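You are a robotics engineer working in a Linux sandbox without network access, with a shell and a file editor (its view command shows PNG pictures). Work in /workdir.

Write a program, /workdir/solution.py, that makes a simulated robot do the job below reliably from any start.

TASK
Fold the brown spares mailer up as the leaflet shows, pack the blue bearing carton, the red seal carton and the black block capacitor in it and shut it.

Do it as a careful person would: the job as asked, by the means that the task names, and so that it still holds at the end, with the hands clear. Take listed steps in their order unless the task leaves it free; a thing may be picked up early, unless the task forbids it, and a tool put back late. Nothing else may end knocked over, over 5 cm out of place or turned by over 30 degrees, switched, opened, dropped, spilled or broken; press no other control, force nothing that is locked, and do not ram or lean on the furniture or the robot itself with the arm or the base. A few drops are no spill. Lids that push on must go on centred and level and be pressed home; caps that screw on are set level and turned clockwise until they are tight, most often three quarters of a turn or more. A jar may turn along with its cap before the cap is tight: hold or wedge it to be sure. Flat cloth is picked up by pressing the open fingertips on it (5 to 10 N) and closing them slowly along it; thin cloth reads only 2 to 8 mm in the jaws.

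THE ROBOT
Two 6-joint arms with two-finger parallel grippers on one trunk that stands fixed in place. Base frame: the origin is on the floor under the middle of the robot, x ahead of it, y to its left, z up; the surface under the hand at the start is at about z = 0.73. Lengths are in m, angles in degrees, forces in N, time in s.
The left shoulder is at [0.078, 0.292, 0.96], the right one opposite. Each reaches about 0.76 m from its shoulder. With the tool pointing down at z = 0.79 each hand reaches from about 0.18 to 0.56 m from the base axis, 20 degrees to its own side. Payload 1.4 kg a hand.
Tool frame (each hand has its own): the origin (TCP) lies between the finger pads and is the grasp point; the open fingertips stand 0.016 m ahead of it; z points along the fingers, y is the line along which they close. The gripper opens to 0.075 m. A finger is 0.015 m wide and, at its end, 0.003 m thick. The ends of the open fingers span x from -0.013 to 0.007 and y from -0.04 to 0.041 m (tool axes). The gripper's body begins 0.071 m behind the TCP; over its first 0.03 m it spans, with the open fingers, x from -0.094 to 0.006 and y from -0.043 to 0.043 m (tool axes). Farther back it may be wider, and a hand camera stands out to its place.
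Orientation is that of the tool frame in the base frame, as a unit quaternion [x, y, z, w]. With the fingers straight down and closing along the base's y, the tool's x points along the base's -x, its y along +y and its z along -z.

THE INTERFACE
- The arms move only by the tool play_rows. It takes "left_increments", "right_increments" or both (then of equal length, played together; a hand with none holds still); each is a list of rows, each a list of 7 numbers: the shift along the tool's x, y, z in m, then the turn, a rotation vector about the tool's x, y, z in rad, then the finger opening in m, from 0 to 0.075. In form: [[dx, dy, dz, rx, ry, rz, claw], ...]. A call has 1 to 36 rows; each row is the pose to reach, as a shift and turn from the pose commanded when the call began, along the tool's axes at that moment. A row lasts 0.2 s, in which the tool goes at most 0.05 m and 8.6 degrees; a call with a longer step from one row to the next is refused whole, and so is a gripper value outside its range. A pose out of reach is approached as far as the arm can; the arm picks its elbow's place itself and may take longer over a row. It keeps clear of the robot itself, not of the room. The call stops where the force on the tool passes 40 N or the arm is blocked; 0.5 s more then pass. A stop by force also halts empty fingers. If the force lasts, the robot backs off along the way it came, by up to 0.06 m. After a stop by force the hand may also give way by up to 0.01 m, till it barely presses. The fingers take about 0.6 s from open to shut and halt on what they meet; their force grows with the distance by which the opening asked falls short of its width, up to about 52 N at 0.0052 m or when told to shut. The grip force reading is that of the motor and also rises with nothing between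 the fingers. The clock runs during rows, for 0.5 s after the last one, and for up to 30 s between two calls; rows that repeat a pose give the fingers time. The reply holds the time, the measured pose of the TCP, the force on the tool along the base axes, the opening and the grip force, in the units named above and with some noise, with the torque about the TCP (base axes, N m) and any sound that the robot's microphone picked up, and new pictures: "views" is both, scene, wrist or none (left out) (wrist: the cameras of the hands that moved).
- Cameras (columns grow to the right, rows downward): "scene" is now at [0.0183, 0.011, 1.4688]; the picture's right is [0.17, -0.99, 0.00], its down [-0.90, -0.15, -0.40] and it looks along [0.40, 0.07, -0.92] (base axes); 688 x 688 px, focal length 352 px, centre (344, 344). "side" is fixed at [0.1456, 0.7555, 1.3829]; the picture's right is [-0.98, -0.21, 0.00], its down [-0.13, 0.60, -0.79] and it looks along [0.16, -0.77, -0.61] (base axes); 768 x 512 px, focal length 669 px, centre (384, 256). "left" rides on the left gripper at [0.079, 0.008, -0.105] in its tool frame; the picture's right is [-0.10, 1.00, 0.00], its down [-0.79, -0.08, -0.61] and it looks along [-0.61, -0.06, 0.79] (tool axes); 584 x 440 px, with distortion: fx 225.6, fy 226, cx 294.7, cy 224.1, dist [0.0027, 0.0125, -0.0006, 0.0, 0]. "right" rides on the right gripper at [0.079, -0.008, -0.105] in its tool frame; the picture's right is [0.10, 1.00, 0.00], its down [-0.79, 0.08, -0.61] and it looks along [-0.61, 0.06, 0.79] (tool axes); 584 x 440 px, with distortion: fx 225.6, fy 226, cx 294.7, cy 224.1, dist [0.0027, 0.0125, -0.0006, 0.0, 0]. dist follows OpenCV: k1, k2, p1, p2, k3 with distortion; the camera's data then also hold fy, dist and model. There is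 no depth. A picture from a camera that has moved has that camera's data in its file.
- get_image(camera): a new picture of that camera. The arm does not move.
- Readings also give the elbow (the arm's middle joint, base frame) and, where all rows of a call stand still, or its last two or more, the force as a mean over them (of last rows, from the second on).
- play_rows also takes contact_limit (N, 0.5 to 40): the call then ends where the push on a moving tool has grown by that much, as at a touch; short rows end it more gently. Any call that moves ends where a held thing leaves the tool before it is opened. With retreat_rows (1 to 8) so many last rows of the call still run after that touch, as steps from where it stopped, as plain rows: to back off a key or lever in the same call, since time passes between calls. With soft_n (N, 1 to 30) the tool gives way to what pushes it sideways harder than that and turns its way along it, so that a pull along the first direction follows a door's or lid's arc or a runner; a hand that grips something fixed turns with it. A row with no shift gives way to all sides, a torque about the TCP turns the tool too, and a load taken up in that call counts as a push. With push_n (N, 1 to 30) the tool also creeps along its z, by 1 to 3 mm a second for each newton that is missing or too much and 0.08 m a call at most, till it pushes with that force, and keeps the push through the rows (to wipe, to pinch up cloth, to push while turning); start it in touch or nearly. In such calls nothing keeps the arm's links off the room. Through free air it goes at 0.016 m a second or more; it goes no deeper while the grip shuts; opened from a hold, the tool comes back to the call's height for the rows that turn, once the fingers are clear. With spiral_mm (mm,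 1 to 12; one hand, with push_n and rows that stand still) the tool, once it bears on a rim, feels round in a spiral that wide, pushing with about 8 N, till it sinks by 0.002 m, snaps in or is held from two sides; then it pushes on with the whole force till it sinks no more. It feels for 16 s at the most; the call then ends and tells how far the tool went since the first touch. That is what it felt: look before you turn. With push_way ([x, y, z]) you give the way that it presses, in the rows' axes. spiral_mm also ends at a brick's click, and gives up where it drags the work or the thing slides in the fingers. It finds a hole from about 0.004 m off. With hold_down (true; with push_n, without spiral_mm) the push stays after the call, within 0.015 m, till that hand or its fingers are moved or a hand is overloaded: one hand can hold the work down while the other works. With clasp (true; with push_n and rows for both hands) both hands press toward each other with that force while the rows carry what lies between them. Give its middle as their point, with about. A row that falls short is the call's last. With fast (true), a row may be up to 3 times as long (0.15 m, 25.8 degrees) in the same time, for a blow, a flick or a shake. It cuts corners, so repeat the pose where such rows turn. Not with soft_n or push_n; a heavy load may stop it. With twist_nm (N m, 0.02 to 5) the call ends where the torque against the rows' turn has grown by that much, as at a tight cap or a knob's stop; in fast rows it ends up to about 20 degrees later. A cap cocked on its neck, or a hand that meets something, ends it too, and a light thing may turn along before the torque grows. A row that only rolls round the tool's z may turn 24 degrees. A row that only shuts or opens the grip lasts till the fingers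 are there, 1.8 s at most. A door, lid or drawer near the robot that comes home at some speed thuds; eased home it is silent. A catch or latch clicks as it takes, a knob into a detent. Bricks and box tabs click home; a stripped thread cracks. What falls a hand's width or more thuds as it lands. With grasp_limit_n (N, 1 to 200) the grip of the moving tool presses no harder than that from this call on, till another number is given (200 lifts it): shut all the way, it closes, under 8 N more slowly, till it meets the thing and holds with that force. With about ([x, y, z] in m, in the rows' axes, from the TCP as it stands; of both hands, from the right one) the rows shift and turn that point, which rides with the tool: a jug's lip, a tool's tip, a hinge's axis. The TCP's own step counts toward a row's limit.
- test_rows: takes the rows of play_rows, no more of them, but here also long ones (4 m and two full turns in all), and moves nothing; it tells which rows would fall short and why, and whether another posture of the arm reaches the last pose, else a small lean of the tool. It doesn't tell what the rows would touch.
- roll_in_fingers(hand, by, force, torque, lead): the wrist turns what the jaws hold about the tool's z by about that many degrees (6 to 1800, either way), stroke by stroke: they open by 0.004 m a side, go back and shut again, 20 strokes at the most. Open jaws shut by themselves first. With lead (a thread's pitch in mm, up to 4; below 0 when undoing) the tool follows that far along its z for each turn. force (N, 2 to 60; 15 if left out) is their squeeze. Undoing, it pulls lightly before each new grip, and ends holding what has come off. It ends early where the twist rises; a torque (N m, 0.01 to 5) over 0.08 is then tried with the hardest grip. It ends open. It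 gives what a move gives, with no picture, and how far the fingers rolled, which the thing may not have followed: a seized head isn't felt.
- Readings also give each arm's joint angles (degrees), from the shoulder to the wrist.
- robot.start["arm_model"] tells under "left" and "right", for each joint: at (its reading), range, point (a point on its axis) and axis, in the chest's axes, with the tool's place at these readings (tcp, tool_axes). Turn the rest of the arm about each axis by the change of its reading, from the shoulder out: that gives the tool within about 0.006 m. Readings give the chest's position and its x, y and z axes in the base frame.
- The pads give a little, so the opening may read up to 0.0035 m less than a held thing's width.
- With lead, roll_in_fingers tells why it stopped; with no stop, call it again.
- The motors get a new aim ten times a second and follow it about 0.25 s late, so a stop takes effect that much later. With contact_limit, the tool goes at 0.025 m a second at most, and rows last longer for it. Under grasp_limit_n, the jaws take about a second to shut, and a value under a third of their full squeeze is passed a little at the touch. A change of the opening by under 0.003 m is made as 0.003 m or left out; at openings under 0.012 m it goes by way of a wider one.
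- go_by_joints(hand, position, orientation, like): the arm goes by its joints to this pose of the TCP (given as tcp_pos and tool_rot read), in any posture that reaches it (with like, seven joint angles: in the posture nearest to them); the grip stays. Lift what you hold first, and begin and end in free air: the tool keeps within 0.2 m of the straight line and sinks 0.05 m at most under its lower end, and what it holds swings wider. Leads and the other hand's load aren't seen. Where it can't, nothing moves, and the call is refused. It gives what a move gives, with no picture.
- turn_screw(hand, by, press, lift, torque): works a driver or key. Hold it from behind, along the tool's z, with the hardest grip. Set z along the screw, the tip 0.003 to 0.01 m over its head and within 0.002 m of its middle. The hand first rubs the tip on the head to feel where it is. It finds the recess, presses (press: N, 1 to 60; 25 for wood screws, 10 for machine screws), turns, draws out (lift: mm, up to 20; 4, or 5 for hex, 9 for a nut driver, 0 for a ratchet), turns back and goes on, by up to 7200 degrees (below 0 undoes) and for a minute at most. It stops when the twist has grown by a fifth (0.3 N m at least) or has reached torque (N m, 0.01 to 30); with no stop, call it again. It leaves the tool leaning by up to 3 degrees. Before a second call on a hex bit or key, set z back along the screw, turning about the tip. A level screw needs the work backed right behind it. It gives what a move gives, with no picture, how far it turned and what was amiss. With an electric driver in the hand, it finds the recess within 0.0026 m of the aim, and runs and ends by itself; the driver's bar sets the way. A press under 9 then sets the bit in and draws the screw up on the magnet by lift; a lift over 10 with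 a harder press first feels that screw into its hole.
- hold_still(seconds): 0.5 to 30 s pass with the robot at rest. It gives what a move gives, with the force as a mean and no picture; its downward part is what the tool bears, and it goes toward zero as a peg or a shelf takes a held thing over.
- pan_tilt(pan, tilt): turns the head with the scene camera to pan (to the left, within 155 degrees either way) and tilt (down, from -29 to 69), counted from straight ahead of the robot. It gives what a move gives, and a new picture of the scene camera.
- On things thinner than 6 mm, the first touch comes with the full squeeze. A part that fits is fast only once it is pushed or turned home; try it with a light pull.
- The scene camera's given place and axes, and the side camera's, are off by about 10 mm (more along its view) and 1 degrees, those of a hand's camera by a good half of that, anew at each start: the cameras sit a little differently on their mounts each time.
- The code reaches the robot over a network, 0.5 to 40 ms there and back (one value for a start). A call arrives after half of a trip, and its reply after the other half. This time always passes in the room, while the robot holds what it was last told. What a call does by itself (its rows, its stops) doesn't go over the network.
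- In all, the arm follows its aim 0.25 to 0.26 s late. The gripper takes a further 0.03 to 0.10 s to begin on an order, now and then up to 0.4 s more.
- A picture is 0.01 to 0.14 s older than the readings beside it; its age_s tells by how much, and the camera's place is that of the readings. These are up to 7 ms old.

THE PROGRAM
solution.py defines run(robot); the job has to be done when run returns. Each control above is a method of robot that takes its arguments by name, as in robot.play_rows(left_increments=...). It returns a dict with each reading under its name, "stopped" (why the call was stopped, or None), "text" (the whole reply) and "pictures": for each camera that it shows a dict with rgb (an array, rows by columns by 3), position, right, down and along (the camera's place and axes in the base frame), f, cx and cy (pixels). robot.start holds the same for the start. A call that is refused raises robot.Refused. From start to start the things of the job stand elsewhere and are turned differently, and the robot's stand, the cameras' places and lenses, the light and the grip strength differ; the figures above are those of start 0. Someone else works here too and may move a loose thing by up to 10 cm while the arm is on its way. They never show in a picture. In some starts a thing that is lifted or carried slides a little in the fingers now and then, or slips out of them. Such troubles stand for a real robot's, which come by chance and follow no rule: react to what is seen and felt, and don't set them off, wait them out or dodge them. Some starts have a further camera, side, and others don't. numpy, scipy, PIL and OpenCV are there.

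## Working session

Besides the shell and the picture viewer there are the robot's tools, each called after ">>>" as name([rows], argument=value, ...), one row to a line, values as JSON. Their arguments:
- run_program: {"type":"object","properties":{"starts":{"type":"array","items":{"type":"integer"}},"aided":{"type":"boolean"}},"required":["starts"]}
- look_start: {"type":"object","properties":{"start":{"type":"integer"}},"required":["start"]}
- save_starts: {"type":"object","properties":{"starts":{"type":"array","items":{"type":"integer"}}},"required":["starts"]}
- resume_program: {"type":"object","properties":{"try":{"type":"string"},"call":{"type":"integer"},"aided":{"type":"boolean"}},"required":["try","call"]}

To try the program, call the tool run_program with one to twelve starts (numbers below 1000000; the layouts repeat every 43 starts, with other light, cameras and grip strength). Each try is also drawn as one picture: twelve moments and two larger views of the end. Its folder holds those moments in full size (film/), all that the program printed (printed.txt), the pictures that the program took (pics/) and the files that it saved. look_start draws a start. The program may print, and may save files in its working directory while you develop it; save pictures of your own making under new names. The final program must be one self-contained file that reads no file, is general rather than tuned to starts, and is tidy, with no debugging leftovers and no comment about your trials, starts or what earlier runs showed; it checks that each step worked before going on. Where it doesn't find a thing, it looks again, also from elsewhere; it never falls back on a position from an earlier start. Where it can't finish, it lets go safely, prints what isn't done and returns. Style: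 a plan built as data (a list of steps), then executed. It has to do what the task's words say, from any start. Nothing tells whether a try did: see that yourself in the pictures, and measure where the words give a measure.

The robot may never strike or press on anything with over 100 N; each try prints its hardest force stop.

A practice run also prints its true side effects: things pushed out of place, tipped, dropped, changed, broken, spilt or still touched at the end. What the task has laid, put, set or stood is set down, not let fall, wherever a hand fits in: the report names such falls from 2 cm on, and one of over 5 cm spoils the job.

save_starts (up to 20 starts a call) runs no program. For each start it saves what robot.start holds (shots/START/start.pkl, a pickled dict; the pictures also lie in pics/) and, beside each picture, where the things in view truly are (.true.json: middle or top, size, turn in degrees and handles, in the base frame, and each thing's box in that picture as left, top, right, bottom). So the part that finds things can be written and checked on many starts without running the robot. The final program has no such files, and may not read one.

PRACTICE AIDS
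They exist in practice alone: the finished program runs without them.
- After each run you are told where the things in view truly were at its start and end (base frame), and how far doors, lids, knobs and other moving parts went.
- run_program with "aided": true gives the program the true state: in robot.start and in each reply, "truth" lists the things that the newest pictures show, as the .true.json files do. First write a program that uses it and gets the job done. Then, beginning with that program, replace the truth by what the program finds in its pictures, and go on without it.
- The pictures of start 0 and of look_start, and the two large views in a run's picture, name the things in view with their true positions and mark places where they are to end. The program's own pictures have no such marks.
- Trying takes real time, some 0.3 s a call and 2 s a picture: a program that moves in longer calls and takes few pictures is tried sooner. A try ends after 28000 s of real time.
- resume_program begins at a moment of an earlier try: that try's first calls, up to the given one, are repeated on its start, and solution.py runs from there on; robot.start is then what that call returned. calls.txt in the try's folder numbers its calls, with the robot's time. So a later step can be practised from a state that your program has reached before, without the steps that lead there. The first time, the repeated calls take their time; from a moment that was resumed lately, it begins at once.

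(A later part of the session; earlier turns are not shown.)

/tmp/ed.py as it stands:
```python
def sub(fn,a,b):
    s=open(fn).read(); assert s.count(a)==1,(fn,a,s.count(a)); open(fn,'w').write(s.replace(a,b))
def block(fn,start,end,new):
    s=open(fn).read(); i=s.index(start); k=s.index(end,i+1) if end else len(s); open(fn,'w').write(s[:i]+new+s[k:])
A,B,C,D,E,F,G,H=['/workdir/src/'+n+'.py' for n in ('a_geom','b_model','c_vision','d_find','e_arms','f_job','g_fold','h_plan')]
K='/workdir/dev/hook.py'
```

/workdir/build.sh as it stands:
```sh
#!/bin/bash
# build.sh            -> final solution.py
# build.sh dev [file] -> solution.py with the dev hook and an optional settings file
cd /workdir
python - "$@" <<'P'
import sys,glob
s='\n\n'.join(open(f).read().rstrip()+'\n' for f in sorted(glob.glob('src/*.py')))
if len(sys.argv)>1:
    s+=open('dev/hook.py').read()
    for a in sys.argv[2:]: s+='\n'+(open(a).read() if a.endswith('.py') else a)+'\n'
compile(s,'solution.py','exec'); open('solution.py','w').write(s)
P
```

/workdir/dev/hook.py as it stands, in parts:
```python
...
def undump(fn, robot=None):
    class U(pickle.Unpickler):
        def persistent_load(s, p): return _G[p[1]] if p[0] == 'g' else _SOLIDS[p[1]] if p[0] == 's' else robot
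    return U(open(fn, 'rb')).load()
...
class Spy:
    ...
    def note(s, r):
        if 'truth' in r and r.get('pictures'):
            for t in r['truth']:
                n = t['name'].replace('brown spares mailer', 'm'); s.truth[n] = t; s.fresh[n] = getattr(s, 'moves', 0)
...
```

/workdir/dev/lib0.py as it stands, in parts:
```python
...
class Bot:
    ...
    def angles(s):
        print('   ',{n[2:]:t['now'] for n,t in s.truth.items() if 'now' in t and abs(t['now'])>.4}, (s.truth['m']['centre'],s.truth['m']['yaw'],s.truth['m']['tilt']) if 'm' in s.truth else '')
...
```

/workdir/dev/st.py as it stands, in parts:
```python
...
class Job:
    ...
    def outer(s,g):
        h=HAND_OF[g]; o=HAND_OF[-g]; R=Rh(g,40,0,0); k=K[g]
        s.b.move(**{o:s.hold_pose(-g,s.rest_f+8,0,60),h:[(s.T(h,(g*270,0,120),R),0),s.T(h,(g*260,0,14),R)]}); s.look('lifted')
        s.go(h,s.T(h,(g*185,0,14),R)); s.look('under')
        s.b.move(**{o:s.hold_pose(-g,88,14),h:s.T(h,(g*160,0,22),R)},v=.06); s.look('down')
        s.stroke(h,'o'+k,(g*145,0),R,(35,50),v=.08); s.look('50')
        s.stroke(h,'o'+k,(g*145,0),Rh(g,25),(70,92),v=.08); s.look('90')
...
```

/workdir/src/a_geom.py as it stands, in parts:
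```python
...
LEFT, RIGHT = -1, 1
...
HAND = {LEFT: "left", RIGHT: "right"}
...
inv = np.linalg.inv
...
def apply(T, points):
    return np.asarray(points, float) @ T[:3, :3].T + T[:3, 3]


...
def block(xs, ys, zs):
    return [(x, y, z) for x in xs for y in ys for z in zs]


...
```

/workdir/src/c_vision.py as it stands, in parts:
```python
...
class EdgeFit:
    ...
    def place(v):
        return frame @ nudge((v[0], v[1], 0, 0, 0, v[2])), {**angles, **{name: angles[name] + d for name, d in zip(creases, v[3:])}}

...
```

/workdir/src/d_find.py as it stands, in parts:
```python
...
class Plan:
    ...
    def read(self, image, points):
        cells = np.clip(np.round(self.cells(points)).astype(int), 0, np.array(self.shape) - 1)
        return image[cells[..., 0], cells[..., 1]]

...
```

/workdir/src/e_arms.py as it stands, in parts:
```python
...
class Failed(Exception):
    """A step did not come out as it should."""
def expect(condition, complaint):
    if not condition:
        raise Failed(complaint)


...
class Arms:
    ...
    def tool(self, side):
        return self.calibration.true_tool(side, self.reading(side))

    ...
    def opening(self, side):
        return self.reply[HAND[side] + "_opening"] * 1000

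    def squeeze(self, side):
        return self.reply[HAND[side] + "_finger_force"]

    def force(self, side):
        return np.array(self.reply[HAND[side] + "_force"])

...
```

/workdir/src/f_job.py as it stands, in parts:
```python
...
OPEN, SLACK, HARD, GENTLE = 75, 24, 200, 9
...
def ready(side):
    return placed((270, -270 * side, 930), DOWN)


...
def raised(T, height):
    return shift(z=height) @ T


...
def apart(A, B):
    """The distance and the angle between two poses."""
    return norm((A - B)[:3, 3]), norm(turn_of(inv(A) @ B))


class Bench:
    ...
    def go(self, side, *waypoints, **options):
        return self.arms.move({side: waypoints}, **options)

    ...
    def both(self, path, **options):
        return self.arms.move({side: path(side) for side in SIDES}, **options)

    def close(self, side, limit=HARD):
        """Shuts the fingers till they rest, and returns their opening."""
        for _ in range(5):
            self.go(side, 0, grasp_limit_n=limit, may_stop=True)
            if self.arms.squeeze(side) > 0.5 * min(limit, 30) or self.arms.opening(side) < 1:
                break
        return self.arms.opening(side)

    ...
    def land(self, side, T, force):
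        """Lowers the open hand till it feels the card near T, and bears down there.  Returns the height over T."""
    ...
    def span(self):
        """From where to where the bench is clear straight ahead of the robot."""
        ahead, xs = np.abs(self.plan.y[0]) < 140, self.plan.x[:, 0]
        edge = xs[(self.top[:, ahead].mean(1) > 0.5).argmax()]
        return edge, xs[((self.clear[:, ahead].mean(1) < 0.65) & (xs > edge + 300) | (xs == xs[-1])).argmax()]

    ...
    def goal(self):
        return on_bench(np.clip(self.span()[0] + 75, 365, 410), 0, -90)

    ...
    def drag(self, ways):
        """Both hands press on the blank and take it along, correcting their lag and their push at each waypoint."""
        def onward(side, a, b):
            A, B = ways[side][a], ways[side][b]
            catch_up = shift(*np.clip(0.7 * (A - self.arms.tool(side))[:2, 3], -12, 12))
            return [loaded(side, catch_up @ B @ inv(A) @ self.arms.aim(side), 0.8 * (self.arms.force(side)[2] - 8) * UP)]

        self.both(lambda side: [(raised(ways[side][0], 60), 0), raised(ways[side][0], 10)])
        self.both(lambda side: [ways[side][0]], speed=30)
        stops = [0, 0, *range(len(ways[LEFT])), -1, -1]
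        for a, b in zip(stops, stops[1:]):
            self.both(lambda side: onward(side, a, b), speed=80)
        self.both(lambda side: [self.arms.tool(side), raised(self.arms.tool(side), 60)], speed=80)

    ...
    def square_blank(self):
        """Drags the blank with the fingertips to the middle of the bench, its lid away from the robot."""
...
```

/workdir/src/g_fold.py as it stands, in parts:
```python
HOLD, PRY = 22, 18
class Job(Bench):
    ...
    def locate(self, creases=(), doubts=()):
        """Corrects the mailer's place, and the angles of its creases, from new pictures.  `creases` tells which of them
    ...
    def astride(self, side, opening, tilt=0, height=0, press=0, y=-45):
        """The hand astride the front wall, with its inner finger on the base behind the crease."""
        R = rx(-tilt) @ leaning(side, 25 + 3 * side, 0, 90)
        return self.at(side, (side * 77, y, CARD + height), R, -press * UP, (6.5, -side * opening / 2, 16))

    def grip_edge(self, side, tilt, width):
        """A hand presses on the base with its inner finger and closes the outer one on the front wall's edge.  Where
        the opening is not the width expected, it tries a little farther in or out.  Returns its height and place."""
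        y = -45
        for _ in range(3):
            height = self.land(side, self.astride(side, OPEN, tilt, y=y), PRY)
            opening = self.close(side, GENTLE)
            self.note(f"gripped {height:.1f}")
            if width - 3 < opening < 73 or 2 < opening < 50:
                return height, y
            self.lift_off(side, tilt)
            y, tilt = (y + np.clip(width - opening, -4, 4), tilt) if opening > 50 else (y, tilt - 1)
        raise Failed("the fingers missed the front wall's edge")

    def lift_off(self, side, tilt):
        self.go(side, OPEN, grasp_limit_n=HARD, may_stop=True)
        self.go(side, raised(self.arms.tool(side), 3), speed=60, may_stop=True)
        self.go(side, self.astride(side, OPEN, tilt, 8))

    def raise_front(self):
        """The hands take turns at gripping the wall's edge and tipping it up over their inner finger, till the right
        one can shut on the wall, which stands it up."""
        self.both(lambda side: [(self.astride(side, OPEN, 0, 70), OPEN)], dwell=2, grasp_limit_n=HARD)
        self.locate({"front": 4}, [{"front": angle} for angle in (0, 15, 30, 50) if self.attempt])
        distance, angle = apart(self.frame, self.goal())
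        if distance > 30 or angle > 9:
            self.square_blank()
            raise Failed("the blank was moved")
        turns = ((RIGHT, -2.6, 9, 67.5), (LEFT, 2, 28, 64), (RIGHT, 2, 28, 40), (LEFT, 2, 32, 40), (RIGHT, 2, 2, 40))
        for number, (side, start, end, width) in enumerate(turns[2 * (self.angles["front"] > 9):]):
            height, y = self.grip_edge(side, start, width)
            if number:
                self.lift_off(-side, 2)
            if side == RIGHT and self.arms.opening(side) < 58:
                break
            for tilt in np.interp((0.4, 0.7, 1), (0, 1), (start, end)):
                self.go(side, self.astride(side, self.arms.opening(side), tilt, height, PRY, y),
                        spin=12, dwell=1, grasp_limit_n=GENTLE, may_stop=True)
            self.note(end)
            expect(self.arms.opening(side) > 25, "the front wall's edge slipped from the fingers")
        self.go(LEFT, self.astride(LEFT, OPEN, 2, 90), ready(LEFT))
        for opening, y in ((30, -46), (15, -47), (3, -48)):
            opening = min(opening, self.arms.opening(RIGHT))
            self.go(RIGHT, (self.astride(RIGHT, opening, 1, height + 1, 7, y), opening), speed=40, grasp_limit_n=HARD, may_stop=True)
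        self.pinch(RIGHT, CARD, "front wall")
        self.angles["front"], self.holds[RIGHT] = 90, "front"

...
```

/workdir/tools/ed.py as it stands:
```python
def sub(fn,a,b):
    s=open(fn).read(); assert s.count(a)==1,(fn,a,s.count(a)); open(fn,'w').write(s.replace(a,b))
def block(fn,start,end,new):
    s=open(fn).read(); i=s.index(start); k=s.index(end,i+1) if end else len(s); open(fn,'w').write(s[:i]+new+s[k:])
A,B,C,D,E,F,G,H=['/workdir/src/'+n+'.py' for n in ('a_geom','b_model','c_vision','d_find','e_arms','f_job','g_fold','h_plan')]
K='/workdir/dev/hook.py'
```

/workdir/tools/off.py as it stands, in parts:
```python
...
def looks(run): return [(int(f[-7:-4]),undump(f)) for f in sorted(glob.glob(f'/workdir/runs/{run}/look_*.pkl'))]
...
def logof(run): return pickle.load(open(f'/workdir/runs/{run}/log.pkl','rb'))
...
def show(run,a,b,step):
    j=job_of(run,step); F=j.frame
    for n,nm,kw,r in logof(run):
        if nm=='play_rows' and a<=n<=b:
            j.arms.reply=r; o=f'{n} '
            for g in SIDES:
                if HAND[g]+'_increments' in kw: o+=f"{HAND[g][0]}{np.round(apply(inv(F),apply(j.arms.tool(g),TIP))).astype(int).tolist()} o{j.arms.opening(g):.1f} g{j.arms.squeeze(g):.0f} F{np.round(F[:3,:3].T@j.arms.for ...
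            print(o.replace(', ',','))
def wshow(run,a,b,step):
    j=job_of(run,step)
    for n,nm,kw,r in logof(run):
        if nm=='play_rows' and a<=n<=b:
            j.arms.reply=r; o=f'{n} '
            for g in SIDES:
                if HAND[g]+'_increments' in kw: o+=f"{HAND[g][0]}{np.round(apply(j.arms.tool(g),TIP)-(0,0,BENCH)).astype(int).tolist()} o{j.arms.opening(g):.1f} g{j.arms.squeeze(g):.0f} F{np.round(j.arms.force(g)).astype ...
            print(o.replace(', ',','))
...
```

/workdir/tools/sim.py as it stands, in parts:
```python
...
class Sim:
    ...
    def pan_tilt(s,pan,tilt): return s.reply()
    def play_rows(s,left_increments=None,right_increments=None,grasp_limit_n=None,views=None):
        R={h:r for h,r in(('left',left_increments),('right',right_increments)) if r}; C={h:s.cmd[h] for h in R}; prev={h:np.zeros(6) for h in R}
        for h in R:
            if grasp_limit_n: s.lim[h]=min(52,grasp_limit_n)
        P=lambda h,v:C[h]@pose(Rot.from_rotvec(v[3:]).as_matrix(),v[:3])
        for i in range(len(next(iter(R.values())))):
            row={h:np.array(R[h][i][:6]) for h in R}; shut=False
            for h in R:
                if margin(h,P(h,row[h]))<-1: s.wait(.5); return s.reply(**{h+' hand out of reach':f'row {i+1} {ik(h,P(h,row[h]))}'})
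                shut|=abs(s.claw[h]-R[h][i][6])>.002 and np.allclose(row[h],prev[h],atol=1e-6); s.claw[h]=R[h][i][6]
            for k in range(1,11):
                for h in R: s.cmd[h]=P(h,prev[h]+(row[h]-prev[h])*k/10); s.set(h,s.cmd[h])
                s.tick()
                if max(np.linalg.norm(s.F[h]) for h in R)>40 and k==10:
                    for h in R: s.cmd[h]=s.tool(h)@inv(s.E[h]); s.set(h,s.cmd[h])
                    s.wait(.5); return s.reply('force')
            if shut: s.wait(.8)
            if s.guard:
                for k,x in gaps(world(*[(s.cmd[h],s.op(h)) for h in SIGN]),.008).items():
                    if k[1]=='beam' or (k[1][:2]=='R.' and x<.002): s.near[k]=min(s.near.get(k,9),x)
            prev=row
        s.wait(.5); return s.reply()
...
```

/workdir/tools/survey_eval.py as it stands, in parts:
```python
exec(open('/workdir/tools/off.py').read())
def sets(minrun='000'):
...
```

View /workdir/runs/094_start8/film.png

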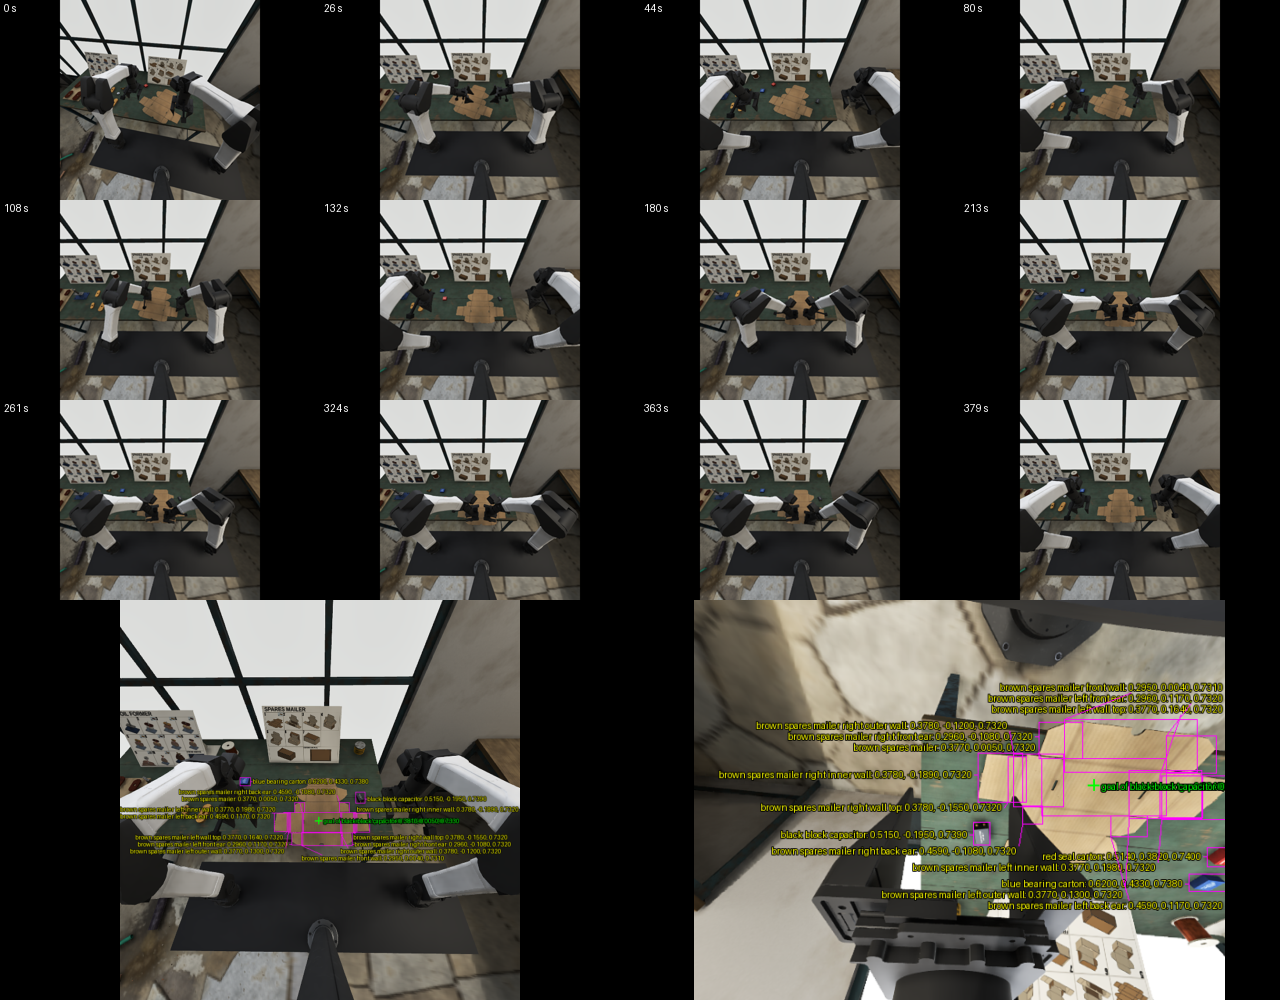

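```bash
cd /workdir; cat > /tmp/t.py <<'E'
exec(open('/workdir/tools/off.py').read())
import os
def first_grips(run):
    j,n0=undump(f'runs/{run}/state_07.pkl'); n1=undump(f'runs/{run}/state_08.pkl')[1] if os.path.exists(f'runs/{run}/state_08.pkl') else 9999
    F=[d['frame'] for n,d in looks(run) if n>n0][0]; out=''
    for n,nm,kw,r in logof(run):
        if nm=='play_rows' and n0<n<=n1 and kw.get('grasp_limit_n')==GENTLE:
            j.arms.reply=r; g=LEFT if 'left_increments' in kw else RIGHT; o=j.arms.opening(g); T=inv(F)@j.arms.tool(g)
            inner=apply(T,(6.5,-g*o/2,16)); outer=apply(T,(6.5,g*o/2,16))
            out+=f" {HAND[g][0]}{o:.1f}/{j.arms.squeeze(g):.0f}({inner[1]:.0f},{inner[2]:.1f},{outer[2]:.1f},F{j.arms.force(g)[2]:.0f})"
    print(run,f'x{F[0,3]:.0f}',f'edge{j.span()[0]:.0f}',out[:640])
for run in sorted(glob.glob('runs/09[24]_*')+glob.glob('runs/088_*')):
    if os.path.exists(run+'/state_07.pkl'): first_grips(run[5:])
show('094_start8',183,200,7)
E
python /tmp/t.py
```

```text
088_start18 x409 edge330  r64.4/8(-50,2.3,-1.3,F12) r67.5/7(-46,2.2,-1.5,F12) r67.5/7(-47,2.0,4.8,F12) r67.2/7(-46,1.8,8.7,F12) r67.2/5(-46,1.7,12.8,F10) l57.7/11(-52,3.6,5.5,F8) l60.9/6(-48,3.1,5.8,F9) l66.8/6(-43,2.6,5.6,F12) l63.7/6(-45,3.0,18.3,F10) l58.4/10(-47,3.5,25.1,F11) l58.4/9(-45,2.9,32.1,F12) r50.4/12(-50,2.9,2.7,F8)
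088_start2 x357 edge200  r61.4/6(-55,1.3,-0.8,F14) r61.9/6(-51,1.1,-1.1,F13) r62.1/8(-50,1.6,0.0,F13) r57.4/12(-57,1.0,-1.0,F19) r0.0/3(-88,1.8,1.8,F11) r63.5/7(-51,0.9,-1.5,F24) r65.8/7(-50,1.0,-1.3,F18) r65.8/6(-51,0.8,4.9,F21) r65.6/6(-50,1.0,8.5,F18) r63.8/12(-51,1.5,12.8,F20) l67.2/12(-49,2.5,3.5,F20) l66.6/8(-49,2.5,16.4,F21) l63.4/8(-51,2.8,24.5,F19) l58.7/12(-52,3.2,30.8,F16) r51.8/8(-48,0.7,0.3,F13)
088_start20 x354 edge165  r60.7/10(-58,3.6,1.8,F20) r67.0/6(-50,3.9,2.1,F12) r66.6/6(-51,3.3,8.0,F15) r64.0/10(-52,3.7,12.2,F13) r64.0/7(-52,3.8,16.2,F11) l67.3/9(-47,3.6,4.9,F15) l64.0/8(-49,3.2,17.2,F16) l58.8/8(-52,3.8,24.6,F13) l58.8/7(-51,3.2,31.0,F13) r46.2/8(-55,4.0,4.0,F10)
088_start35 x367 edge280  r61.9/7(-51,2.9,-0.2,F10) r71.0/8(-42,2.7,-1.3,F12) r68.6/6(-45,2.5,5.2,F11) r68.4/6(-44,2.3,9.5,F17) r51.6/0(-49,3.1,11.1,F9) l0.0/18(-79,4.5,4.5,F3) l0.0/8(-81,4.3,4.3,F6) l0.0/2(-82,3.8,3.8,F10) r67.0/9(-55,2.6,-1.0,F15) r66.7/8(-55,2.2,4.9,F16) r66.7/8(-55,2.6,9.2,F14) r66.5/7(-54,2.9,13.2,F12) l63.8/8(-60,3.8,5.0,F9) l59.0/10(-63,4.0,17.1,F8) l58.8/11(-61,3.2,23.9,F10) l58.8/11(-60,2.6,30.3,F11) r49.2/6(-58,2.9,2.8,F5)
088_start8 x370 edge285  r67.4/12(-50,3.4,0.1,F16) r67.2/10(-50,3.4,7.0,F13) r66.9/8(-50,3.4,10.8,F13) r66.7/7(-49,3.9,14.7,F10) l66.7/6(-46,1.9,3.1,F13) l64.2/10(-47,2.0,15.6,F17) l63.7/7(-46,2.0,23.7,F17) l58.0/20(-49,3.2,30.2,F16) r60.5/12(-52,0.0,-3.2,F27) r58.7/12(-49,1.6,-1.0,F27) r58.4/12(-46,0.2,-2.5,F26) r56.6/13(-51,-0.1,-3.1,F26) r57.7/12(-51,1.2,-1.0,F26) r58.2/12(-47,-0.1,-2.5,F25) r61.2/11(-46,2.9,-1.4,F20) r63.0/9(-46,0.7,-2.8,F25) r58.4/12(-47,2.6,0.3,F23)
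092_start2 x371 edge200  r65.6/7(-53,-2.0,-3.9,F30) r65.0/11(-53,-2.0,2.4,F28) r64.8/11(-52,-1.2,6.9,F28) r64.6/9(-51,0.6,12.1,F27) l67.5/9(-48,2.1,3.6,F15) l64.6/8(-49,2.3,16.7,F17) l64.2/6(-48,2.3,24.8,F16) l58.6/14(-52,2.6,30.7,F15) r54.7/9(-47,-2.0,-1.9,F27)
092_start35 x369 edge280  r64.6/7(-48,2.8,-1.2,F10) r64.6/6(-49,2.2,5.3,F15) r64.3/5(-48,2.5,9.3,F11) r61.7/8(-50,2.7,13.5,F15) l63.6/7(-48,3.6,4.5,F13) l58.6/18(-51,3.5,16.3,F16) l57.6/12(-50,3.6,24.0,F15) l57.6/12(-49,3.1,30.5,F14) r47.8/14(-49,3.0,2.6,F6)
092_start64 x356 edge170  r65.4/9(-54,3.9,2.0,F18) r65.4/8(-53,3.5,8.1,F17) r65.0/8(-53,3.5,11.7,F17) r65.0/8(-53,3.7,15.6,F16) l67.6/9(-47,1.6,2.9,F10) l62.3/8(-50,2.0,15.8,F13) l62.3/6(-49,2.2,24.1,F16) l59.3/6(-51,2.4,30.7,F16) r47.5/12(-55,4.0,4.3,F12)
092_start82 x374 edge280  r65.4/11(-49,1.7,-2.3,F15) r65.4/10(-49,1.5,4.4,F24) r65.1/10(-49,1.3,8.1,F21) r65.1/9(-48,1.6,12.1,F20) l61.8/11(-51,3.5,4.6,F13) l61.2/7(-49,3.4,16.7,F13) l58.2/9(-51,3.6,24.1,F15) l58.2/8(-50,3.2,30.8,F15) r44.4/8(-52,2.2,1.8,F12)
094_start35 x369 edge280  r66.7/6(-46,2.5,-1.5,F10) r64.3/10(-49,1.9,5.0,F15) r64.1/9(-48,1.9,9.0,F15) r64.1/9(-47,2.5,13.2,F14) l63.4/6(-47,3.6,4.5,F12) l60.5/8(-49,2.9,16.0,F14) l60.0/6(-47,2.3,23.5,F12) l55.2/16(-50,4.4,30.6,F12) r42.0/12(-50,2.6,2.0,F10)
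094_start4 x411 edge335  r67.3/9(-48,1.8,-1.7,F14) r67.0/8(-49,1.1,4.5,F18) r67.0/8(-49,1.1,8.1,F18) r66.7/6(-48,1.5,12.3,F17) l63.7/8(-48,1.3,1.9,F13) l61.1/9(-49,1.4,14.5,F18) l60.4/6(-48,1.7,22.7,F14) l58.1/11(-49,2.3,29.8,F15) r44.6/11(-53,2.2,2.0,F10)
094_start42 x368 edge290  r65.1/7(-49,1.5,-2.6,F11) r64.9/6(-50,1.2,4.4,F19) r64.7/5(-49,1.5,8.5,F17) r62.3/9(-51,2.1,12.1,F17) l63.4/7(-50,2.3,3.4,F15) l60.6/8(-52,2.1,15.8,F15) l60.3/6(-51,1.9,23.3,F16) l58.1/11(-52,2.1,29.8,F14) r45.0/12(-52,1.9,1.4,F11)
094_start58 x367 edge290  r66.9/10(-49,1.0,-2.8,F17) r66.9/8(-49,1.3,4.0,F16) r66.7/8(-49,1.5,7.8,F14) r66.4/7(-49,1.6,11.9,F12) l64.7/11(-47,2.7,3.9,F17) l64.0/8(-47,2.5,16.2,F18) l63.6/5(-46,2.7,24.3,F16) l58.5/9(-48,3.2,30.6,F15) r48.0/8(-51,2.0,1.7,F7)
094_start8 x368 edge285  r67.2/7(-50,4.2,0.5,F10) r66.9/6(-51,3.9,6.6,F12) r66.7/6(-50,3.6,10.4,F9) r50.4/0(-56,4.7,12.9,F6) l0.0/18(-78,2.0,2.0,F11) l0.0/4(-81,1.7,1.7,F16) l0.0/31(-83,1.8,1.8,F16) r67.9/8(-50,3.8,0.6,F14) r67.6/7(-51,3.9,6.8,F11) r67.4/6(-50,4.1,10.7,F8) r51.1/0(-56,4.4,12.4,F7) l0.0/2(-82,2.2,2.2,F10) l0.0/39(-84,2.0,2.0,F15) l0.0/15(-87,2.0,2.0,F9) r64.2/8(-72,4.6,1.6,F10) r61.2/7(-68,4.6,1.3,F10) r58.7/12(-64,4.0,0.1,F15)
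094_start82 x370 edge280  r66.9/8(-48,1.5,-2.6,F12) r66.9/6(-49,1.5,4.5,F14) r64.8/12(-50,1.3,8.2,F17) r64.5/10(-49,2.1,12.2,F16) l64.2/10(-48,3.0,4.1,F13) l63.6/6(-48,2.8,16.2,F16) l60.6/7(-49,2.8,23.9,F14) l58.2/11(-50,2.9,30.4,F14) r44.7/8(-53,2.4,1.8,F6)
184 r[79,-84,8] o75.0 g0 F[1,-1,0] 
185 r[79,-84,7] o75.0 g0 F[1,-1,4] 
186 r[80,-84,7] o75.0 g0 F[2,-2,7] 
187 r[83,-85,5] o74.7 g0 F[-1,-3,16] 
188 r[83,-84,5] o67.9 g8 F[-1,0,14] 
189 r[83,-84,8] o67.6 g7 F[-1,-1,11] 
190 r[83,-84,10] o67.4 g6 F[-2,-1,8] 
191 r[84,-81,11] o51.1 g0 F[-1,0,7] 
192 l[-62,-88,13] o75.0 g0 F[0,-1,1] 
193 l[-63,-87,11] o75.0 g0 F[-1,0,0] 
194 l[-63,-86,9] o75.0 g0 F[1,0,0] 
195 l[-63,-86,9] o75.0 g0 F[0,0,0] 
196 l[-63,-86,7] o75.0 g0 F[0,-2,3] 
197 l[-64,-85,6] o75.0 g0 F[0,-1,6] 
198 l[-66,-85,4] o74.7 g0 F[1,-4,19] 
199 l[-65,-81,5] o0.0 g2 F[1,1,10] 
200 l[-67,-111,7] o74.1 g0 F[0,-7,31] 
```

```bash
cd /workdir; cat > /tmp/t.py <<'E'
exec(open('/workdir/tools/off.py').read())
print('42'); show('094_start42',133,147,7)
print('58'); show('094_start58',146,155,7)
print('4'); wshow('094_start4',70,83,6)
print('35 red'); show('094_start35',321,333,20)
print('42 red'); show('094_start42',322,334,20)
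for run,n in (('094_start35',327),('094_start42',328)):
    r=[x for x in logof(run) if x[0]==n][0]; print(r[3]['stopped'],len(r[2]['left_increments']),[k for k in r[3] if 'left' not in k and 'right' not in k])
E
python /tmp/t.py
```

```text
42
133 r[72,-83,10] o74.9 g0 F[-1,0,1] 
134 r[72,-83,8] o74.9 g0 F[0,-1,2] 
135 r[72,-84,8] o74.7 g0 F[1,-2,6] 
136 r[75,-83,6] o74.6 g0 F[1,-2,17] 
137 r[76,-75,5] o45.0 g12 F[0,-1,11] 
138 l[-72,-81,22] o73.8 g0 F[0,-2,17] 
139 l[-72,-83,26] o74.6 g0 F[0,2,1] 
140 l[-70,-84,14] o74.7 g0 F[0,1,0] 
141 l[-261,-115,200] o74.7 g0 F[-1,0,-1] 
142 r[71,-64,8] o16.5 g3 F[0,1,1] 
145 r[73,-59,6] o13.9 g2 F[-2,-1,4] 
146 r[74,-55,6] o3.5 g4 F[0,-3,8] 
147 r[74,-55,6] o2.1 g58 F[0,-3,6] 
58
146 l[-74,-78,22] o74.1 g0 F[0,0,17] 
147 l[-73,-81,26] o75.0 g0 F[0,1,0] 
148 l[-71,-83,14] o75.0 g0 F[0,-1,0] 
149 l[-264,-110,198] o75.0 g0 F[0,0,0] 
150 r[73,-63,6] o29.9 g2 F[1,-1,6] 
151 r[73,-57,7] o13.9 g2 F[0,0,2] 
154 r[74,-57,6] o13.9 g2 F[-1,-2,4] 
155 r[74,-53,6] o3.5 g4 F[0,-3,6] 
4
70 l[438,234,2] o0.0 g17 F[-5,1,9] r[481,-110,2] o0.0 g0 F[5,1,11] 
71 l[473,229,2] o0.0 g18 F[-5,1,5] r[460,-117,3] o0.0 g0 F[4,0,11] 
72 l[501,220,2] o0.0 g18 F[-5,3,15] r[429,-121,3] o0.0 g0 F[4,-1,10] 
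73 l[554,198,8] o0.0 g18 F[-1,1,0] r[406,-119,3] o0.0 g0 F[4,-1,9] 
74 l[561,187,3] o0.0 g18 F[-2,0,4] r[389,-116,4] o0.0 g0 F[4,0,10] 
75 l[580,167,2] o0.0 g18 F[-6,3,11] r[361,-110,4] o0.0 g0 F[2,0,6] 
76 l[603,135,2] o0.0 g17 F[1,0,1] r[355,-108,4] o0.0 g0 F[1,-1,5] 
77 l[602,130,-4] o0.0 g18 F[-14,11,28] r[345,-96,3] o0.0 g0 F[3,-3,10] 
78 l[601,132,0] o0.0 g0 F[0,1,7] r[339,-88,5] o0.0 g0 F[0,-1,2] 
35 red
321 l[-375,53,77] o62.4 g0 F[0,0,0] 
323 l[-372,55,39] o62.4 g0 F[0,-1,1] 
324 l[-374,54,37] o62.4 g0 F[0,0,0] 
325 l[-374,55,3] o62.4 g0 F[0,0,0] 
326 l[-374,55,3] o37.4 g12 F[-1,1,0] 
327 l[-328,30,82] o18.0 g0 F[-1,0,-1] 
333 l[-328,30,82] o0.0 g0 F[-1,-1,-1] 
42 red
323 l[-293,152,77] o60.8 g0 F[0,-1,0] 
325 l[-306,153,39] o60.8 g0 F[0,0,0] 
326 l[-305,153,6] o60.8 g0 F[0,0,1] 
327 l[-305,153,7] o37.4 g9 F[0,1,2] 
328 l[-206,-9,100] o20.9 g0 F[-1,-2,-1] 
334 l[-206,-10,100] o0.0 g0 F[0,1,0] 
stopped in row 5 (left hand): the held thing left the tool; the commanded pose is now the measured one 23 ['stopped', 't', 'chest position', 'chest axes', 'head pan, tilt']
stopped in row 11 (left hand): the held thing left the tool; the commanded pose is now the measured one 24 ['stopped', 't', 'chest position', 'chest axes', 'head pan, tilt', 'stops so far']
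```

```bash
cd /workdir; cat > /tmp/e.py <<'E'
exec(open('/workdir/tools/ed.py').read())
block(G,'    def grip_edge(self, side, tilt, width):','        self.go(LEFT, self.astride(LEFT, OPEN, 2, 90), ready(LEFT))','''    def grip_edge(self, side, tilt, width):
        """A hand presses on the base with its inner finger and closes the outer one on the front wall's edge.  Where
        the opening is not the width expected, it tries a little farther in or out.  Returns its height and place."""
        y = -45
        for _ in range(3):
            height = self.land(side, self.astride(side, OPEN, tilt, y=y), PRY)
            opening = self.close(side, GENTLE + self.attempt)
            self.note(f"gripped {height:.1f}")
            if width - 3 < opening < 73 or 2 < opening < 50:
                return height, y
            self.lift_off(side, tilt)
            y, tilt = (y + np.clip(width - opening, -4, 4), tilt) if opening > 50 else (y, tilt - 1)
        raise Failed("the fingers missed the front wall's edge")

    def pry(self, side, tilts, height, y):
        """Tips the gripped wall up over the inner finger, which keeps bearing on the base."""
        press = PRY
        for tilt in tilts:
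            press = np.clip(press + 0.7 * (16 - self.arms.force(side)[2]), 10, 30)
            self.go(side, self.astride(side, self.arms.opening(side), tilt, height, press, y), spin=12, dwell=1, may_stop=True)
            expect(self.arms.squeeze(side) > 2 and self.arms.opening(side) > 25, "the front wall's edge slipped from the fingers")
        self.note(tilts[-1])

    def lift_off(self, side, tilt):
        if self.arms.opening(side) > 25:
            self.go(side, OPEN, grasp_limit_n=HARD, may_stop=True)
        self.go(side, raised(self.arms.tool(side), 5), speed=60, may_stop=True)
        self.go(side, OPEN, self.astride(side, OPEN, tilt, 8), grasp_limit_n=HARD)

    def hover(self):
        """Brings both hands over the front wall, with the blank in its place."""
        for _ in range(3):
            self.both(lambda side: [(self.astride(side, OPEN, 0, 70), OPEN)], dwell=2, grasp_limit_n=HARD)
            self.locate({"front": 4}, [{"front": angle} for angle in (0, 15, 30, 50) if self.attempt])
            distance, angle = apart(self.frame, self.goal())
            if distance < 25 and angle < 9:
                return
            self.square_blank()
        raise Failed("the blank does not stay in its place")

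    def raise_front(self):
        """The hands take turns at gripping the wall's edge and tipping it up over their inner finger, till the right
        one can shut on the wall, which stands it up."""
        self.hover()
        turns = ((RIGHT, -2.6 - 0.6 * self.attempt, 9, 67.5), (LEFT, 2, 28, 64), (RIGHT, 2, 28, 40), (LEFT, 2, 32, 40), (RIGHT, 2, 2, 40))
        for number, (side, start, end, width) in enumerate(turns[2 * (self.angles["front"] > 9):]):
            height, y = self.grip_edge(side, start, width)
            if number:
                self.lift_off(-side, 2)
            if side == RIGHT and self.arms.opening(side) < 58:
                break
            self.pry(side, np.interp((0.15, 0.45, 0.75, 1), (0, 1), (start, end)), height, y)
''')
sub(F,'''            self.both(lambda side: onward(side, a, b), speed=80)
''','''            if not self.both(lambda side: onward(side, a, b), speed=80, may_stop=True):
                break
''')
E
python /tmp/e.py; grep -n "def loaded" -A12 src/a_geom.py; ./build.sh dev "NOTES=lambda i: i in (7,)" "VERBOSE=lambda i: i in (7,)" "STOP=8"; python - <<'E'
exec(open('/workdir/tools/off.py').read())
for r in ('094_start8','094_start35','094_start42','092_start2'): print(r,undump(f'/workdir/runs/{r}/state_07.pkl')[1])
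E
```

```text
229:def loaded(side, T, force, offset=TIP):
230-    """The pose to command so that the soft arm, held at T, pushes with `force`."""
231-    q = joints_for(side, T)[0]
232-    _, places, ways = arm_at(side, q)
233-    torques = np.cross(ways, apply(T, offset) - places) @ force
234-    return arm_at(side, q + np.degrees(torques / JOINT_STIFFNESS))[0]
235-
236-
237-def finger_part(rows, way):
238-    return Solid([(x, way * y, z) for z, x0, x1, thick in rows for x in (x0, x1) for y in (0, thick)])
239-
240-
241-FINGER_ROWS = ((16, -7, 6.5, 3), (0, -17, 7, 5), (-10, -27, 7, 7), (-30, -46, 7, 15),
094_start8 94
094_start35 107
094_start42 103
092_start2 165
```

>>> resume_program(try="094_start8", call=94, aided=true)

```text
start 8: the program ran to its end; ended at 199 s after 55 calls; force stops 0; side effects: pk mailer is still touched; pk mailer front is still touched; picture: runs/095_start8/film.png
truly, at the start (base frame, m): brown spares mailer middle [0.437, 0.112, 0.731], turned -111.0 degrees; blue bearing carton middle [0.62, 0.433, 0.738], turned -3.0 degrees; brown spares mailer inside top [0.441, 0.11, 0.733], turned -111.0 degrees; red seal carton middle [0.711, 0.324, 0.74], turned -41.0 degrees; black block capacitor middle [0.485, -0.167, 0.739], turned 155.0 degrees; brown spares mailer left front ear middle [0.402, 0.246, 0.731], turned to -0.0 degrees (shut 90.0, open 0.0); brown spares mailer left wall top middle [0.495, 0.261, 0.731], turned to -0.0 degrees (shut 90.0, open 0.0); brown spares mailer left inner wall middle [0.507, 0.292, 0.731], turned to -0.0 degrees (shut 90.0, open 0.0); brown spares mailer left outer wall middle [0.483, 0.228, 0.731], turned to -0.0 degrees (shut 90.0, open 0.0); brown spares mailer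 front wall middle [0.36, 0.141, 0.731], turned to 0.0 degrees (shut 90.0, open 0.0); brown spares mailer right inner wall middle [0.367, -0.069, 0.731], turned to -0.0 degrees (shut 90.0, open 0.0); brown spares mailer right front ear middle [0.321, 0.036, 0.731], turned to -0.0 degrees (shut 90.0, open 0.0); brown spares mailer right wall top middle [0.38, -0.038, 0.731], turned to -0.0 degrees (shut 90.0, open 0.0); brown spares mailer left back ear middle [0.554, 0.187, 0.731], turned to 0.0 degrees (shut 90.0, open 0.0); brown spares mailer right outer wall middle [0.392, -0.005, 0.731], turned to -0.0 degrees (shut 90.0, open 0.0); brown spares mailer back wall middle [0.515, 0.081, 0.731], turned to -0.0 degrees (shut 90.0, open 0.0)
truly, at the end (base frame, m): brown spares mailer middle [0.373, 0.013, 0.731], turned -92.0 degrees; blue bearing carton middle [0.62, 0.433, 0.738], turned -3.0 degrees; brown spares mailer inside top [0.377, 0.013, 0.733], turned -92.0 degrees; red seal carton middle [0.514, 0.382, 0.74], turned 2.0 degrees; black block capacitor middle [0.515, -0.195, 0.739], turned -164.0 degrees; brown spares mailer right front ear middle [0.319, -0.098, 0.762], turned to 0.1 degrees (shut 90.0, open 0.0); brown spares mailer right outer wall middle [0.37, -0.112, 0.732], turned to 0.0 degrees (shut 90.0, open 0.0); brown spares mailer front wall middle [0.322, 0.014, 0.763], turned to 91.2 degrees (shut 90.0, open 0.0); brown spares mailer right wall top middle [0.369, -0.147, 0.732], turned to -0.1 degrees (shut 90.0, open 0.0); brown spares mailer right inner wall middle [0.368, -0.181, 0.732], turned to 0.0 degrees (shut 90.0, open 0.0); brown spares mailer right back ear middle [0.452, -0.102, 0.732], turned to 0.1 degrees (shut 90.0,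 open 0.0); brown spares mailer back wall middle [0.456, 0.01, 0.731], turned to -0.0 degrees (shut 90.0, open 0.0); brown spares mailer left front ear middle [0.325, 0.127, 0.762], turned to 0.0 degrees (shut 90.0, open 0.0); brown spares mailer left outer wall middle [0.377, 0.138, 0.732], turned to 0.0 degrees (shut 90.0, open 0.0); brown spares mailer right lid wing middle [0.535, -0.097, 0.732], turned to 0.0 degrees (shut 90.0, open 0.0); brown spares mailer lid middle [0.538, 0.008, 0.732], turned to 0.0 degrees (shut 90.0, open 0.0)
truly, parts that move: brown spares mailer left front ear turns from 90 (shut) to 0 (open) degrees: -0 at the start, -0 to -0 on the way, 0 at the end; brown spares mailer left wall top turns from 90 (shut) to 0 (open) degrees: -0 at the start, -0 to -0 on the way, -0 at the end; brown spares mailer left inner wall turns from 90 (shut) to 0 (open) degrees: -0 at the start, -0 to -0 on the way, -0 at the end; brown spares mailer left outer wall turns from 90 (shut) to 0 (open) degrees: -0 at the start, -0 to -0 on the way, 0 at the end; brown spares mailer front wall turns from 90 (shut) to 0 (open) degrees: 0 at the start, 0 to 91.2 on the way, 91.2 at the end; brown spares mailer right inner wall turns from 90 (shut) to 0 (open) degrees: -0 at the start, -0 to 0.1 on the way, 0 at the end; brown spares mailer right front ear turns from 90 (shut) to 0 (open) degrees: -0 at the start, -0 to 0.1 on the way, 0.1 at the end; brown spares mailer right wall top turns from 90 (shut) to 0 (open) degrees: -0 at the start, -0.1 to -0 on the way, -0.1 at the end
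resume 094_start8/state_07.pkl 7
   [104] gripped 2.5:  r67.4[-1,0,14]
   [109] 9.0: front14  r66.7[-1,-2,16]
   [120] gripped -0.2:  l65.1[0,-3,13] r65.1[0,-1,15]
   [121] REACH right row 1 (row 1: the arm can't take that pose from this posture; short by 0.0 m and 6.0 degrees)
   [129] 28.0: front42  l58.2[0,-3,16]
   [135] gripped 2.5:  l58.2[1,-2,17] r47.8[-1,-1,10]
   [141] STOP row 1 (right hand): the held thing left the tool; the command
7 [94] raise the front wall: 367,8,-93/375,14,-91 front3/0
```

```bash
cd /workdir; ./build.sh dev "NOTES=lambda i: False" "VERBOSE=lambda i: i in (28,)"
```

```text
(no output)
```

>>> run_program(starts=[87,89,92,93,95,96,97,99,100,102,103,105], aided=true)

```text
start 87: the program ran to its end; ended at 707 s after 522 calls; force stops 1, the hardest at 40 N; side effects: none; picture: runs/096_start87/film.png
truly, at the start (base frame, m): brown spares mailer middle [0.464, -0.034, 0.731], turned -136.0 degrees; blue bearing carton middle [0.558, 0.194, 0.738], turned -126.0 degrees; brown spares mailer inside top [0.467, -0.037, 0.733], turned -136.0 degrees; red seal carton middle [0.648, 0.232, 0.74], turned -124.0 degrees; black block capacitor middle [0.427, -0.297, 0.739], turned -13.0 degrees; brown spares mailer right wall top middle [0.349, -0.145, 0.731], turned to -0.0 degrees (shut 90.0, open 0.0); brown spares mailer right inner wall middle [0.324, -0.168, 0.731], turned to -0.0 degrees (shut 90.0, open 0.0); brown spares mailer right outer wall middle [0.374, -0.121, 0.731], turned to -0.0 degrees (shut 90.0, open 0.0); brown spares mailer right back ear middle [0.439, -0.171, 0.731], turned to 0.0 degrees (shut 90.0, open 0.0); brown spares mailer right front ear middle [0.327, -0.053, 0.731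], turned to -0.0 degrees (shut 90.0, open 0.0); brown spares mailer right lid wing middle [0.502, -0.226, 0.731], turned to 0.0 degrees (shut 90.0, open 0.0); brown spares mailer left front ear middle [0.489, 0.102, 0.731], turned to -0.0 degrees (shut 90.0, open 0.0); brown spares mailer front wall middle [0.407, 0.025, 0.731], turned to 0.0 degrees (shut 90.0, open 0.0); brown spares mailer back wall middle [0.522, -0.095, 0.731], turned to -0.0 degrees (shut 90.0, open 0.0); brown spares mailer lid middle [0.578, -0.153, 0.731], turned to -0.0 degrees (shut 90.0, open 0.0); brown spares mailer left outer wall middle [0.555, 0.052, 0.731], turned to -0.0 degrees (shut 90.0, open 0.0)
truly, at the end (base frame, m): brown spares mailer middle [0.384, 0.0, 0.731], turned -90.0 degrees; blue bearing carton middle [0.385, 0.042, 0.741], turned -90.0 degrees; brown spares mailer inside top [0.388, 0.0, 0.733], turned -90.0 degrees; red seal carton middle [0.384, -0.009, 0.743], turned -90.0 degrees; black block capacitor middle [0.494, -0.325, 0.739], turned 0.0 degrees; brown spares mailer left lid wing middle [0.438, 0.105, 0.844], turned to -1.4 degrees (shut 90.0, open 0.0); brown spares mailer right lid wing middle [0.438, -0.105, 0.844], turned to 0.1 degrees (shut 90.0, open 0.0); brown spares mailer left wall top middle [0.384, 0.09, 0.795], turned to 80.0 degrees (shut 90.0, open 0.0); brown spares mailer right wall top middle [0.384, -0.091, 0.795], turned to 79.8 degrees (shut 90.0, open 0.0); brown spares mailer left front ear middle [0.354, 0.09, 0.762], turned to 89.4 degrees (shut 90.0, open 0.0); brown spares mailer right front ear middle [0.354, -0.091, 0.762], turned to 89.5 degrees (shut 90.0, open 0.0); brown spares mailer left outer wall middle [0.384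, 0.093, 0.763], turned to 89.6 degrees (shut 90.0, open 0.0); brown spares mailer right outer wall middle [0.384, -0.094, 0.763], turned to 89.6 degrees (shut 90.0, open 0.0); brown spares mailer left inner wall middle [0.384, 0.086, 0.765], turned to 99.3 degrees (shut 90.0, open 0.0); brown spares mailer right inner wall middle [0.384, -0.087, 0.765], turned to 99.4 degrees (shut 90.0, open 0.0); brown spares mailer left back ear middle [0.413, 0.09, 0.762], turned to 89.4 degrees (shut 90.0, open 0.0)
truly, parts that move: brown spares mailer right wall top turns from 90 (shut) to 0 (open) degrees: -0 at the start, -0.1 to 98.9 on the way, 79.8 at the end; brown spares mailer right inner wall turns from 90 (shut) to 0 (open) degrees: -0 at the start, -0 to 110.3 on the way, 99.4 at the end; brown spares mailer right outer wall turns from 90 (shut) to 0 (open) degrees: -0 at the start, -0.1 to 90.3 on the way, 89.6 at the end; brown spares mailer right back ear turns from 90 (shut) to 0 (open) degrees: 0 at the start, 0 to 172 on the way, 89.5 at the end; brown spares mailer right front ear turns from 90 (shut) to 0 (open) degrees: -0 at the start, -0 to 172 on the way, 89.5 at the end; brown spares mailer right lid wing turns from 90 (shut) to 0 (open) degrees: 0 at the start, 0 to 0.5 on the way, 0.1 at the end; brown spares mailer left front ear turns from 90 (shut) to 0 (open) degrees: -0 at the start, -0 to 172 on the way, 89.4 at the end; brown spares mailer front wall turns from 90 (shut) to 0 (open) degrees: 0 at the start, -27.7 to 91.4 on the way, 89.2 at the end
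   [161] STOP row 1 (right hand): the force on the tool passed its limit at
   [162] STOP ght hand): the held thing left the tool; the commanded pose i
   [269] heard click
   [291] STOP row 2 (left hand): the held thing left the tool; the commande
   [312] heard click
21 [358-392] FAIL 385,-1,-90/384,0,-90 lid-1 tL72/80 iL84/99 iR93/99 :: pack the black block capacitor: the black block capacitor is not where it was seen
21 [396-433] FAIL 385,-1,-90/384,0,-90 lid-1 tL73/80 iL84/99 iR93/99 :: pack the black block capacitor: the black block capacitor is not where it was seen
21 [437-474] FAIL 385,-1,-90/384,0,-90 lid-2 tL72/80 iL82/99 iR89/99 :: pack the black block capacitor: the black block capacitor is not where it was seen
21 [478-515] FAIL 385,-0,-90/384,0,-90 lid-3 tL73/80 iL81/99 iR88/99 :: pack the black block capacitor: the black block capacitor is not where it was seen
UNDONE ['pack the black block capacitor']

start 89: the program ran to its end; ended at 638 s after 462 calls; force stops 1, the hardest at 40 N; side effects: none; picture: runs/096_start89/film.png
truly, at the start (base frame, m): brown spares mailer middle [0.405, -0.095, 0.731], turned -55.0 degrees; blue bearing carton middle [0.616, 0.19, 0.738], turned 74.0 degrees; brown spares mailer inside top [0.408, -0.093, 0.733], turned -55.0 degrees; red seal carton middle [0.418, 0.234, 0.74], turned 129.0 degrees; black block capacitor middle [0.382, -0.359, 0.739], turned -150.0 degrees; brown spares mailer front wall middle [0.337, -0.142, 0.731], turned to 0.0 degrees (shut 90.0, open 0.0); brown spares mailer right front ear middle [0.402, -0.234, 0.731], turned to -0.0 degrees (shut 90.0, open 0.0); brown spares mailer right outer wall middle [0.476, -0.198, 0.731], turned to -0.0 degrees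 (shut 90.0, open 0.0); brown spares mailer left front ear middle [0.274, -0.049, 0.731], turned to -0.0 degrees (shut 90.0, open 0.0); brown spares mailer right wall top middle [0.496, -0.226, 0.731], turned to -0.0 degrees (shut 90.0, open 0.0); brown spares mailer back wall middle [0.473, -0.047, 0.731], turned to -0.0 degrees (shut 90.0, open 0.0); brown spares mailer left outer wall middle [0.333, 0.008, 0.731], turned to -0.0 degrees (shut 90.0, open 0.0); brown spares mailer right inner wall middle [0.516, -0.254, 0.731], turned to -0.0 degrees (shut 90.0, open 0.0); brown spares mailer right back ear middle [0.536, -0.141, 0.731], turned to 0.0 degrees (shut 90.0, open 0.0); large former block middle [0.37, 0.44, 0.736], turned -8.0 degrees; brown spares mailer left wall top middle [0.314, 0.036, 0.731], turned to -0.0 degrees (shut 90.0, open 0.0)
truly, at the end (base frame, m): brown spares mailer middle [0.363, -0.002, 0.731], turned -88.0 degrees; blue bearing carton middle [0.359, 0.042, 0.741], turned 93.0 degrees; brown spares mailer inside top [0.367, -0.002, 0.733], turned -88.0 degrees; red seal carton middle [0.364, -0.007, 0.743], turned 89.0 degrees; black block capacitor middle [0.363, -0.054, 0.742], turned -178.0 degrees; brown spares mailer right wall top middle [0.367, -0.093, 0.795], turned to 80.1 degrees (shut 90.0, open 0.0); brown spares mailer left wall top middle [0.359, 0.088, 0.795], turned to 80.1 degrees (shut 90.0, open 0.0); brown spares mailer right front ear middle [0.337, -0.094, 0.762], turned to 89.5 degrees (shut 90.0, open 0.0); brown spares mailer left front ear middle [0.33, 0.086, 0.762], turned to 89.5 degrees (shut 90.0, open 0.0); brown spares mailer right outer wall middle [0.367, -0.096, 0.763], turned to 89.6 degrees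 (shut 90.0, open 0.0); brown spares mailer left outer wall middle [0.359, 0.091, 0.763], turned to 89.6 degrees (shut 90.0, open 0.0); brown spares mailer right inner wall middle [0.366, -0.089, 0.765], turned to 99.1 degrees (shut 90.0, open 0.0); brown spares mailer left inner wall middle [0.359, 0.084, 0.765], turned to 99.1 degrees (shut 90.0, open 0.0); brown spares mailer right lid wing middle [0.367, -0.079, 0.77], turned to 103.2 degrees (shut 90.0, open 0.0); brown spares mailer left lid wing middle [0.361, 0.076, 0.769], turned to 98.5 degrees (shut 90.0, open 0.0); brown spares mailer left back ear middle [0.387, 0.089, 0.761], turned to 89.5 degrees (shut 90.0, open 0.0)
truly, parts that move: brown spares mailer front wall turns from 90 (shut) to 0 (open) degrees: 0 at the start, -26.9 to 91.3 on the way, 89.2 at the end; brown spares mailer right front ear turns from 90 (shut) to 0 (open) degrees: -0 at the start, -0 to 172 on the way, 89.5 at the end; brown spares mailer right outer wall turns from 90 (shut) to 0 (open) degrees: -0 at the start, -0 to 90.3 on the way, 89.6 at the end; brown spares mailer left front ear turns from 90 (shut) to 0 (open) degrees: -0 at the start, -0 to 172 on the way, 89.5 at the end; brown spares mailer right wall top turns from 90 (shut) to 0 (open) degrees: -0 at the start, -0 to 98.9 on the way, 80.1 at the end; brown spares mailer back wall turns from 90 (shut) to 0 (open) degrees: -0 at the start, -0 to 138.7 on the way, 91.2 at the end; brown spares mailer left outer wall turns from 90 (shut) to 0 (open) degrees: -0 at the start, -4.5 to 90 on the way, 89.6 at the end; brown spares mailer right inner wall turns from 90 (shut) to 0 (open) degrees: -0 at the start, -0 to 111.7 on the way, 99.1 at the end
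7 [134-159] FAIL 367,-8,-84/354,-10,-85 front1/0 :: raise the front wall: the front wall's edge slipped from the fingers
   [205] STOP row 2 (right hand): the force on the tool passed its limit at
   [206] STOP ght hand): the held thing left the tool; the commanded pose i
   [300] STOP row 4 (right hand): the held thing left the tool; the command
   [306] heard click
   [328] STOP row 3 (left hand): the held thing left the tool; the commande
   [334] heard click
   [450] STOP row 13 (left hand): the held thing left the tool; the command
28 [448] shut the lid: 373,-3,-88/363,-2,-88 lid81 tL85/80 iL91/99 tR74/80 iR76/99
UNDONE []

start 92: the program ran to its end; ended at 560 s after 402 calls; force stops 1, the hardest at 40 N; side effects: none; picture: runs/096_start92/film.png
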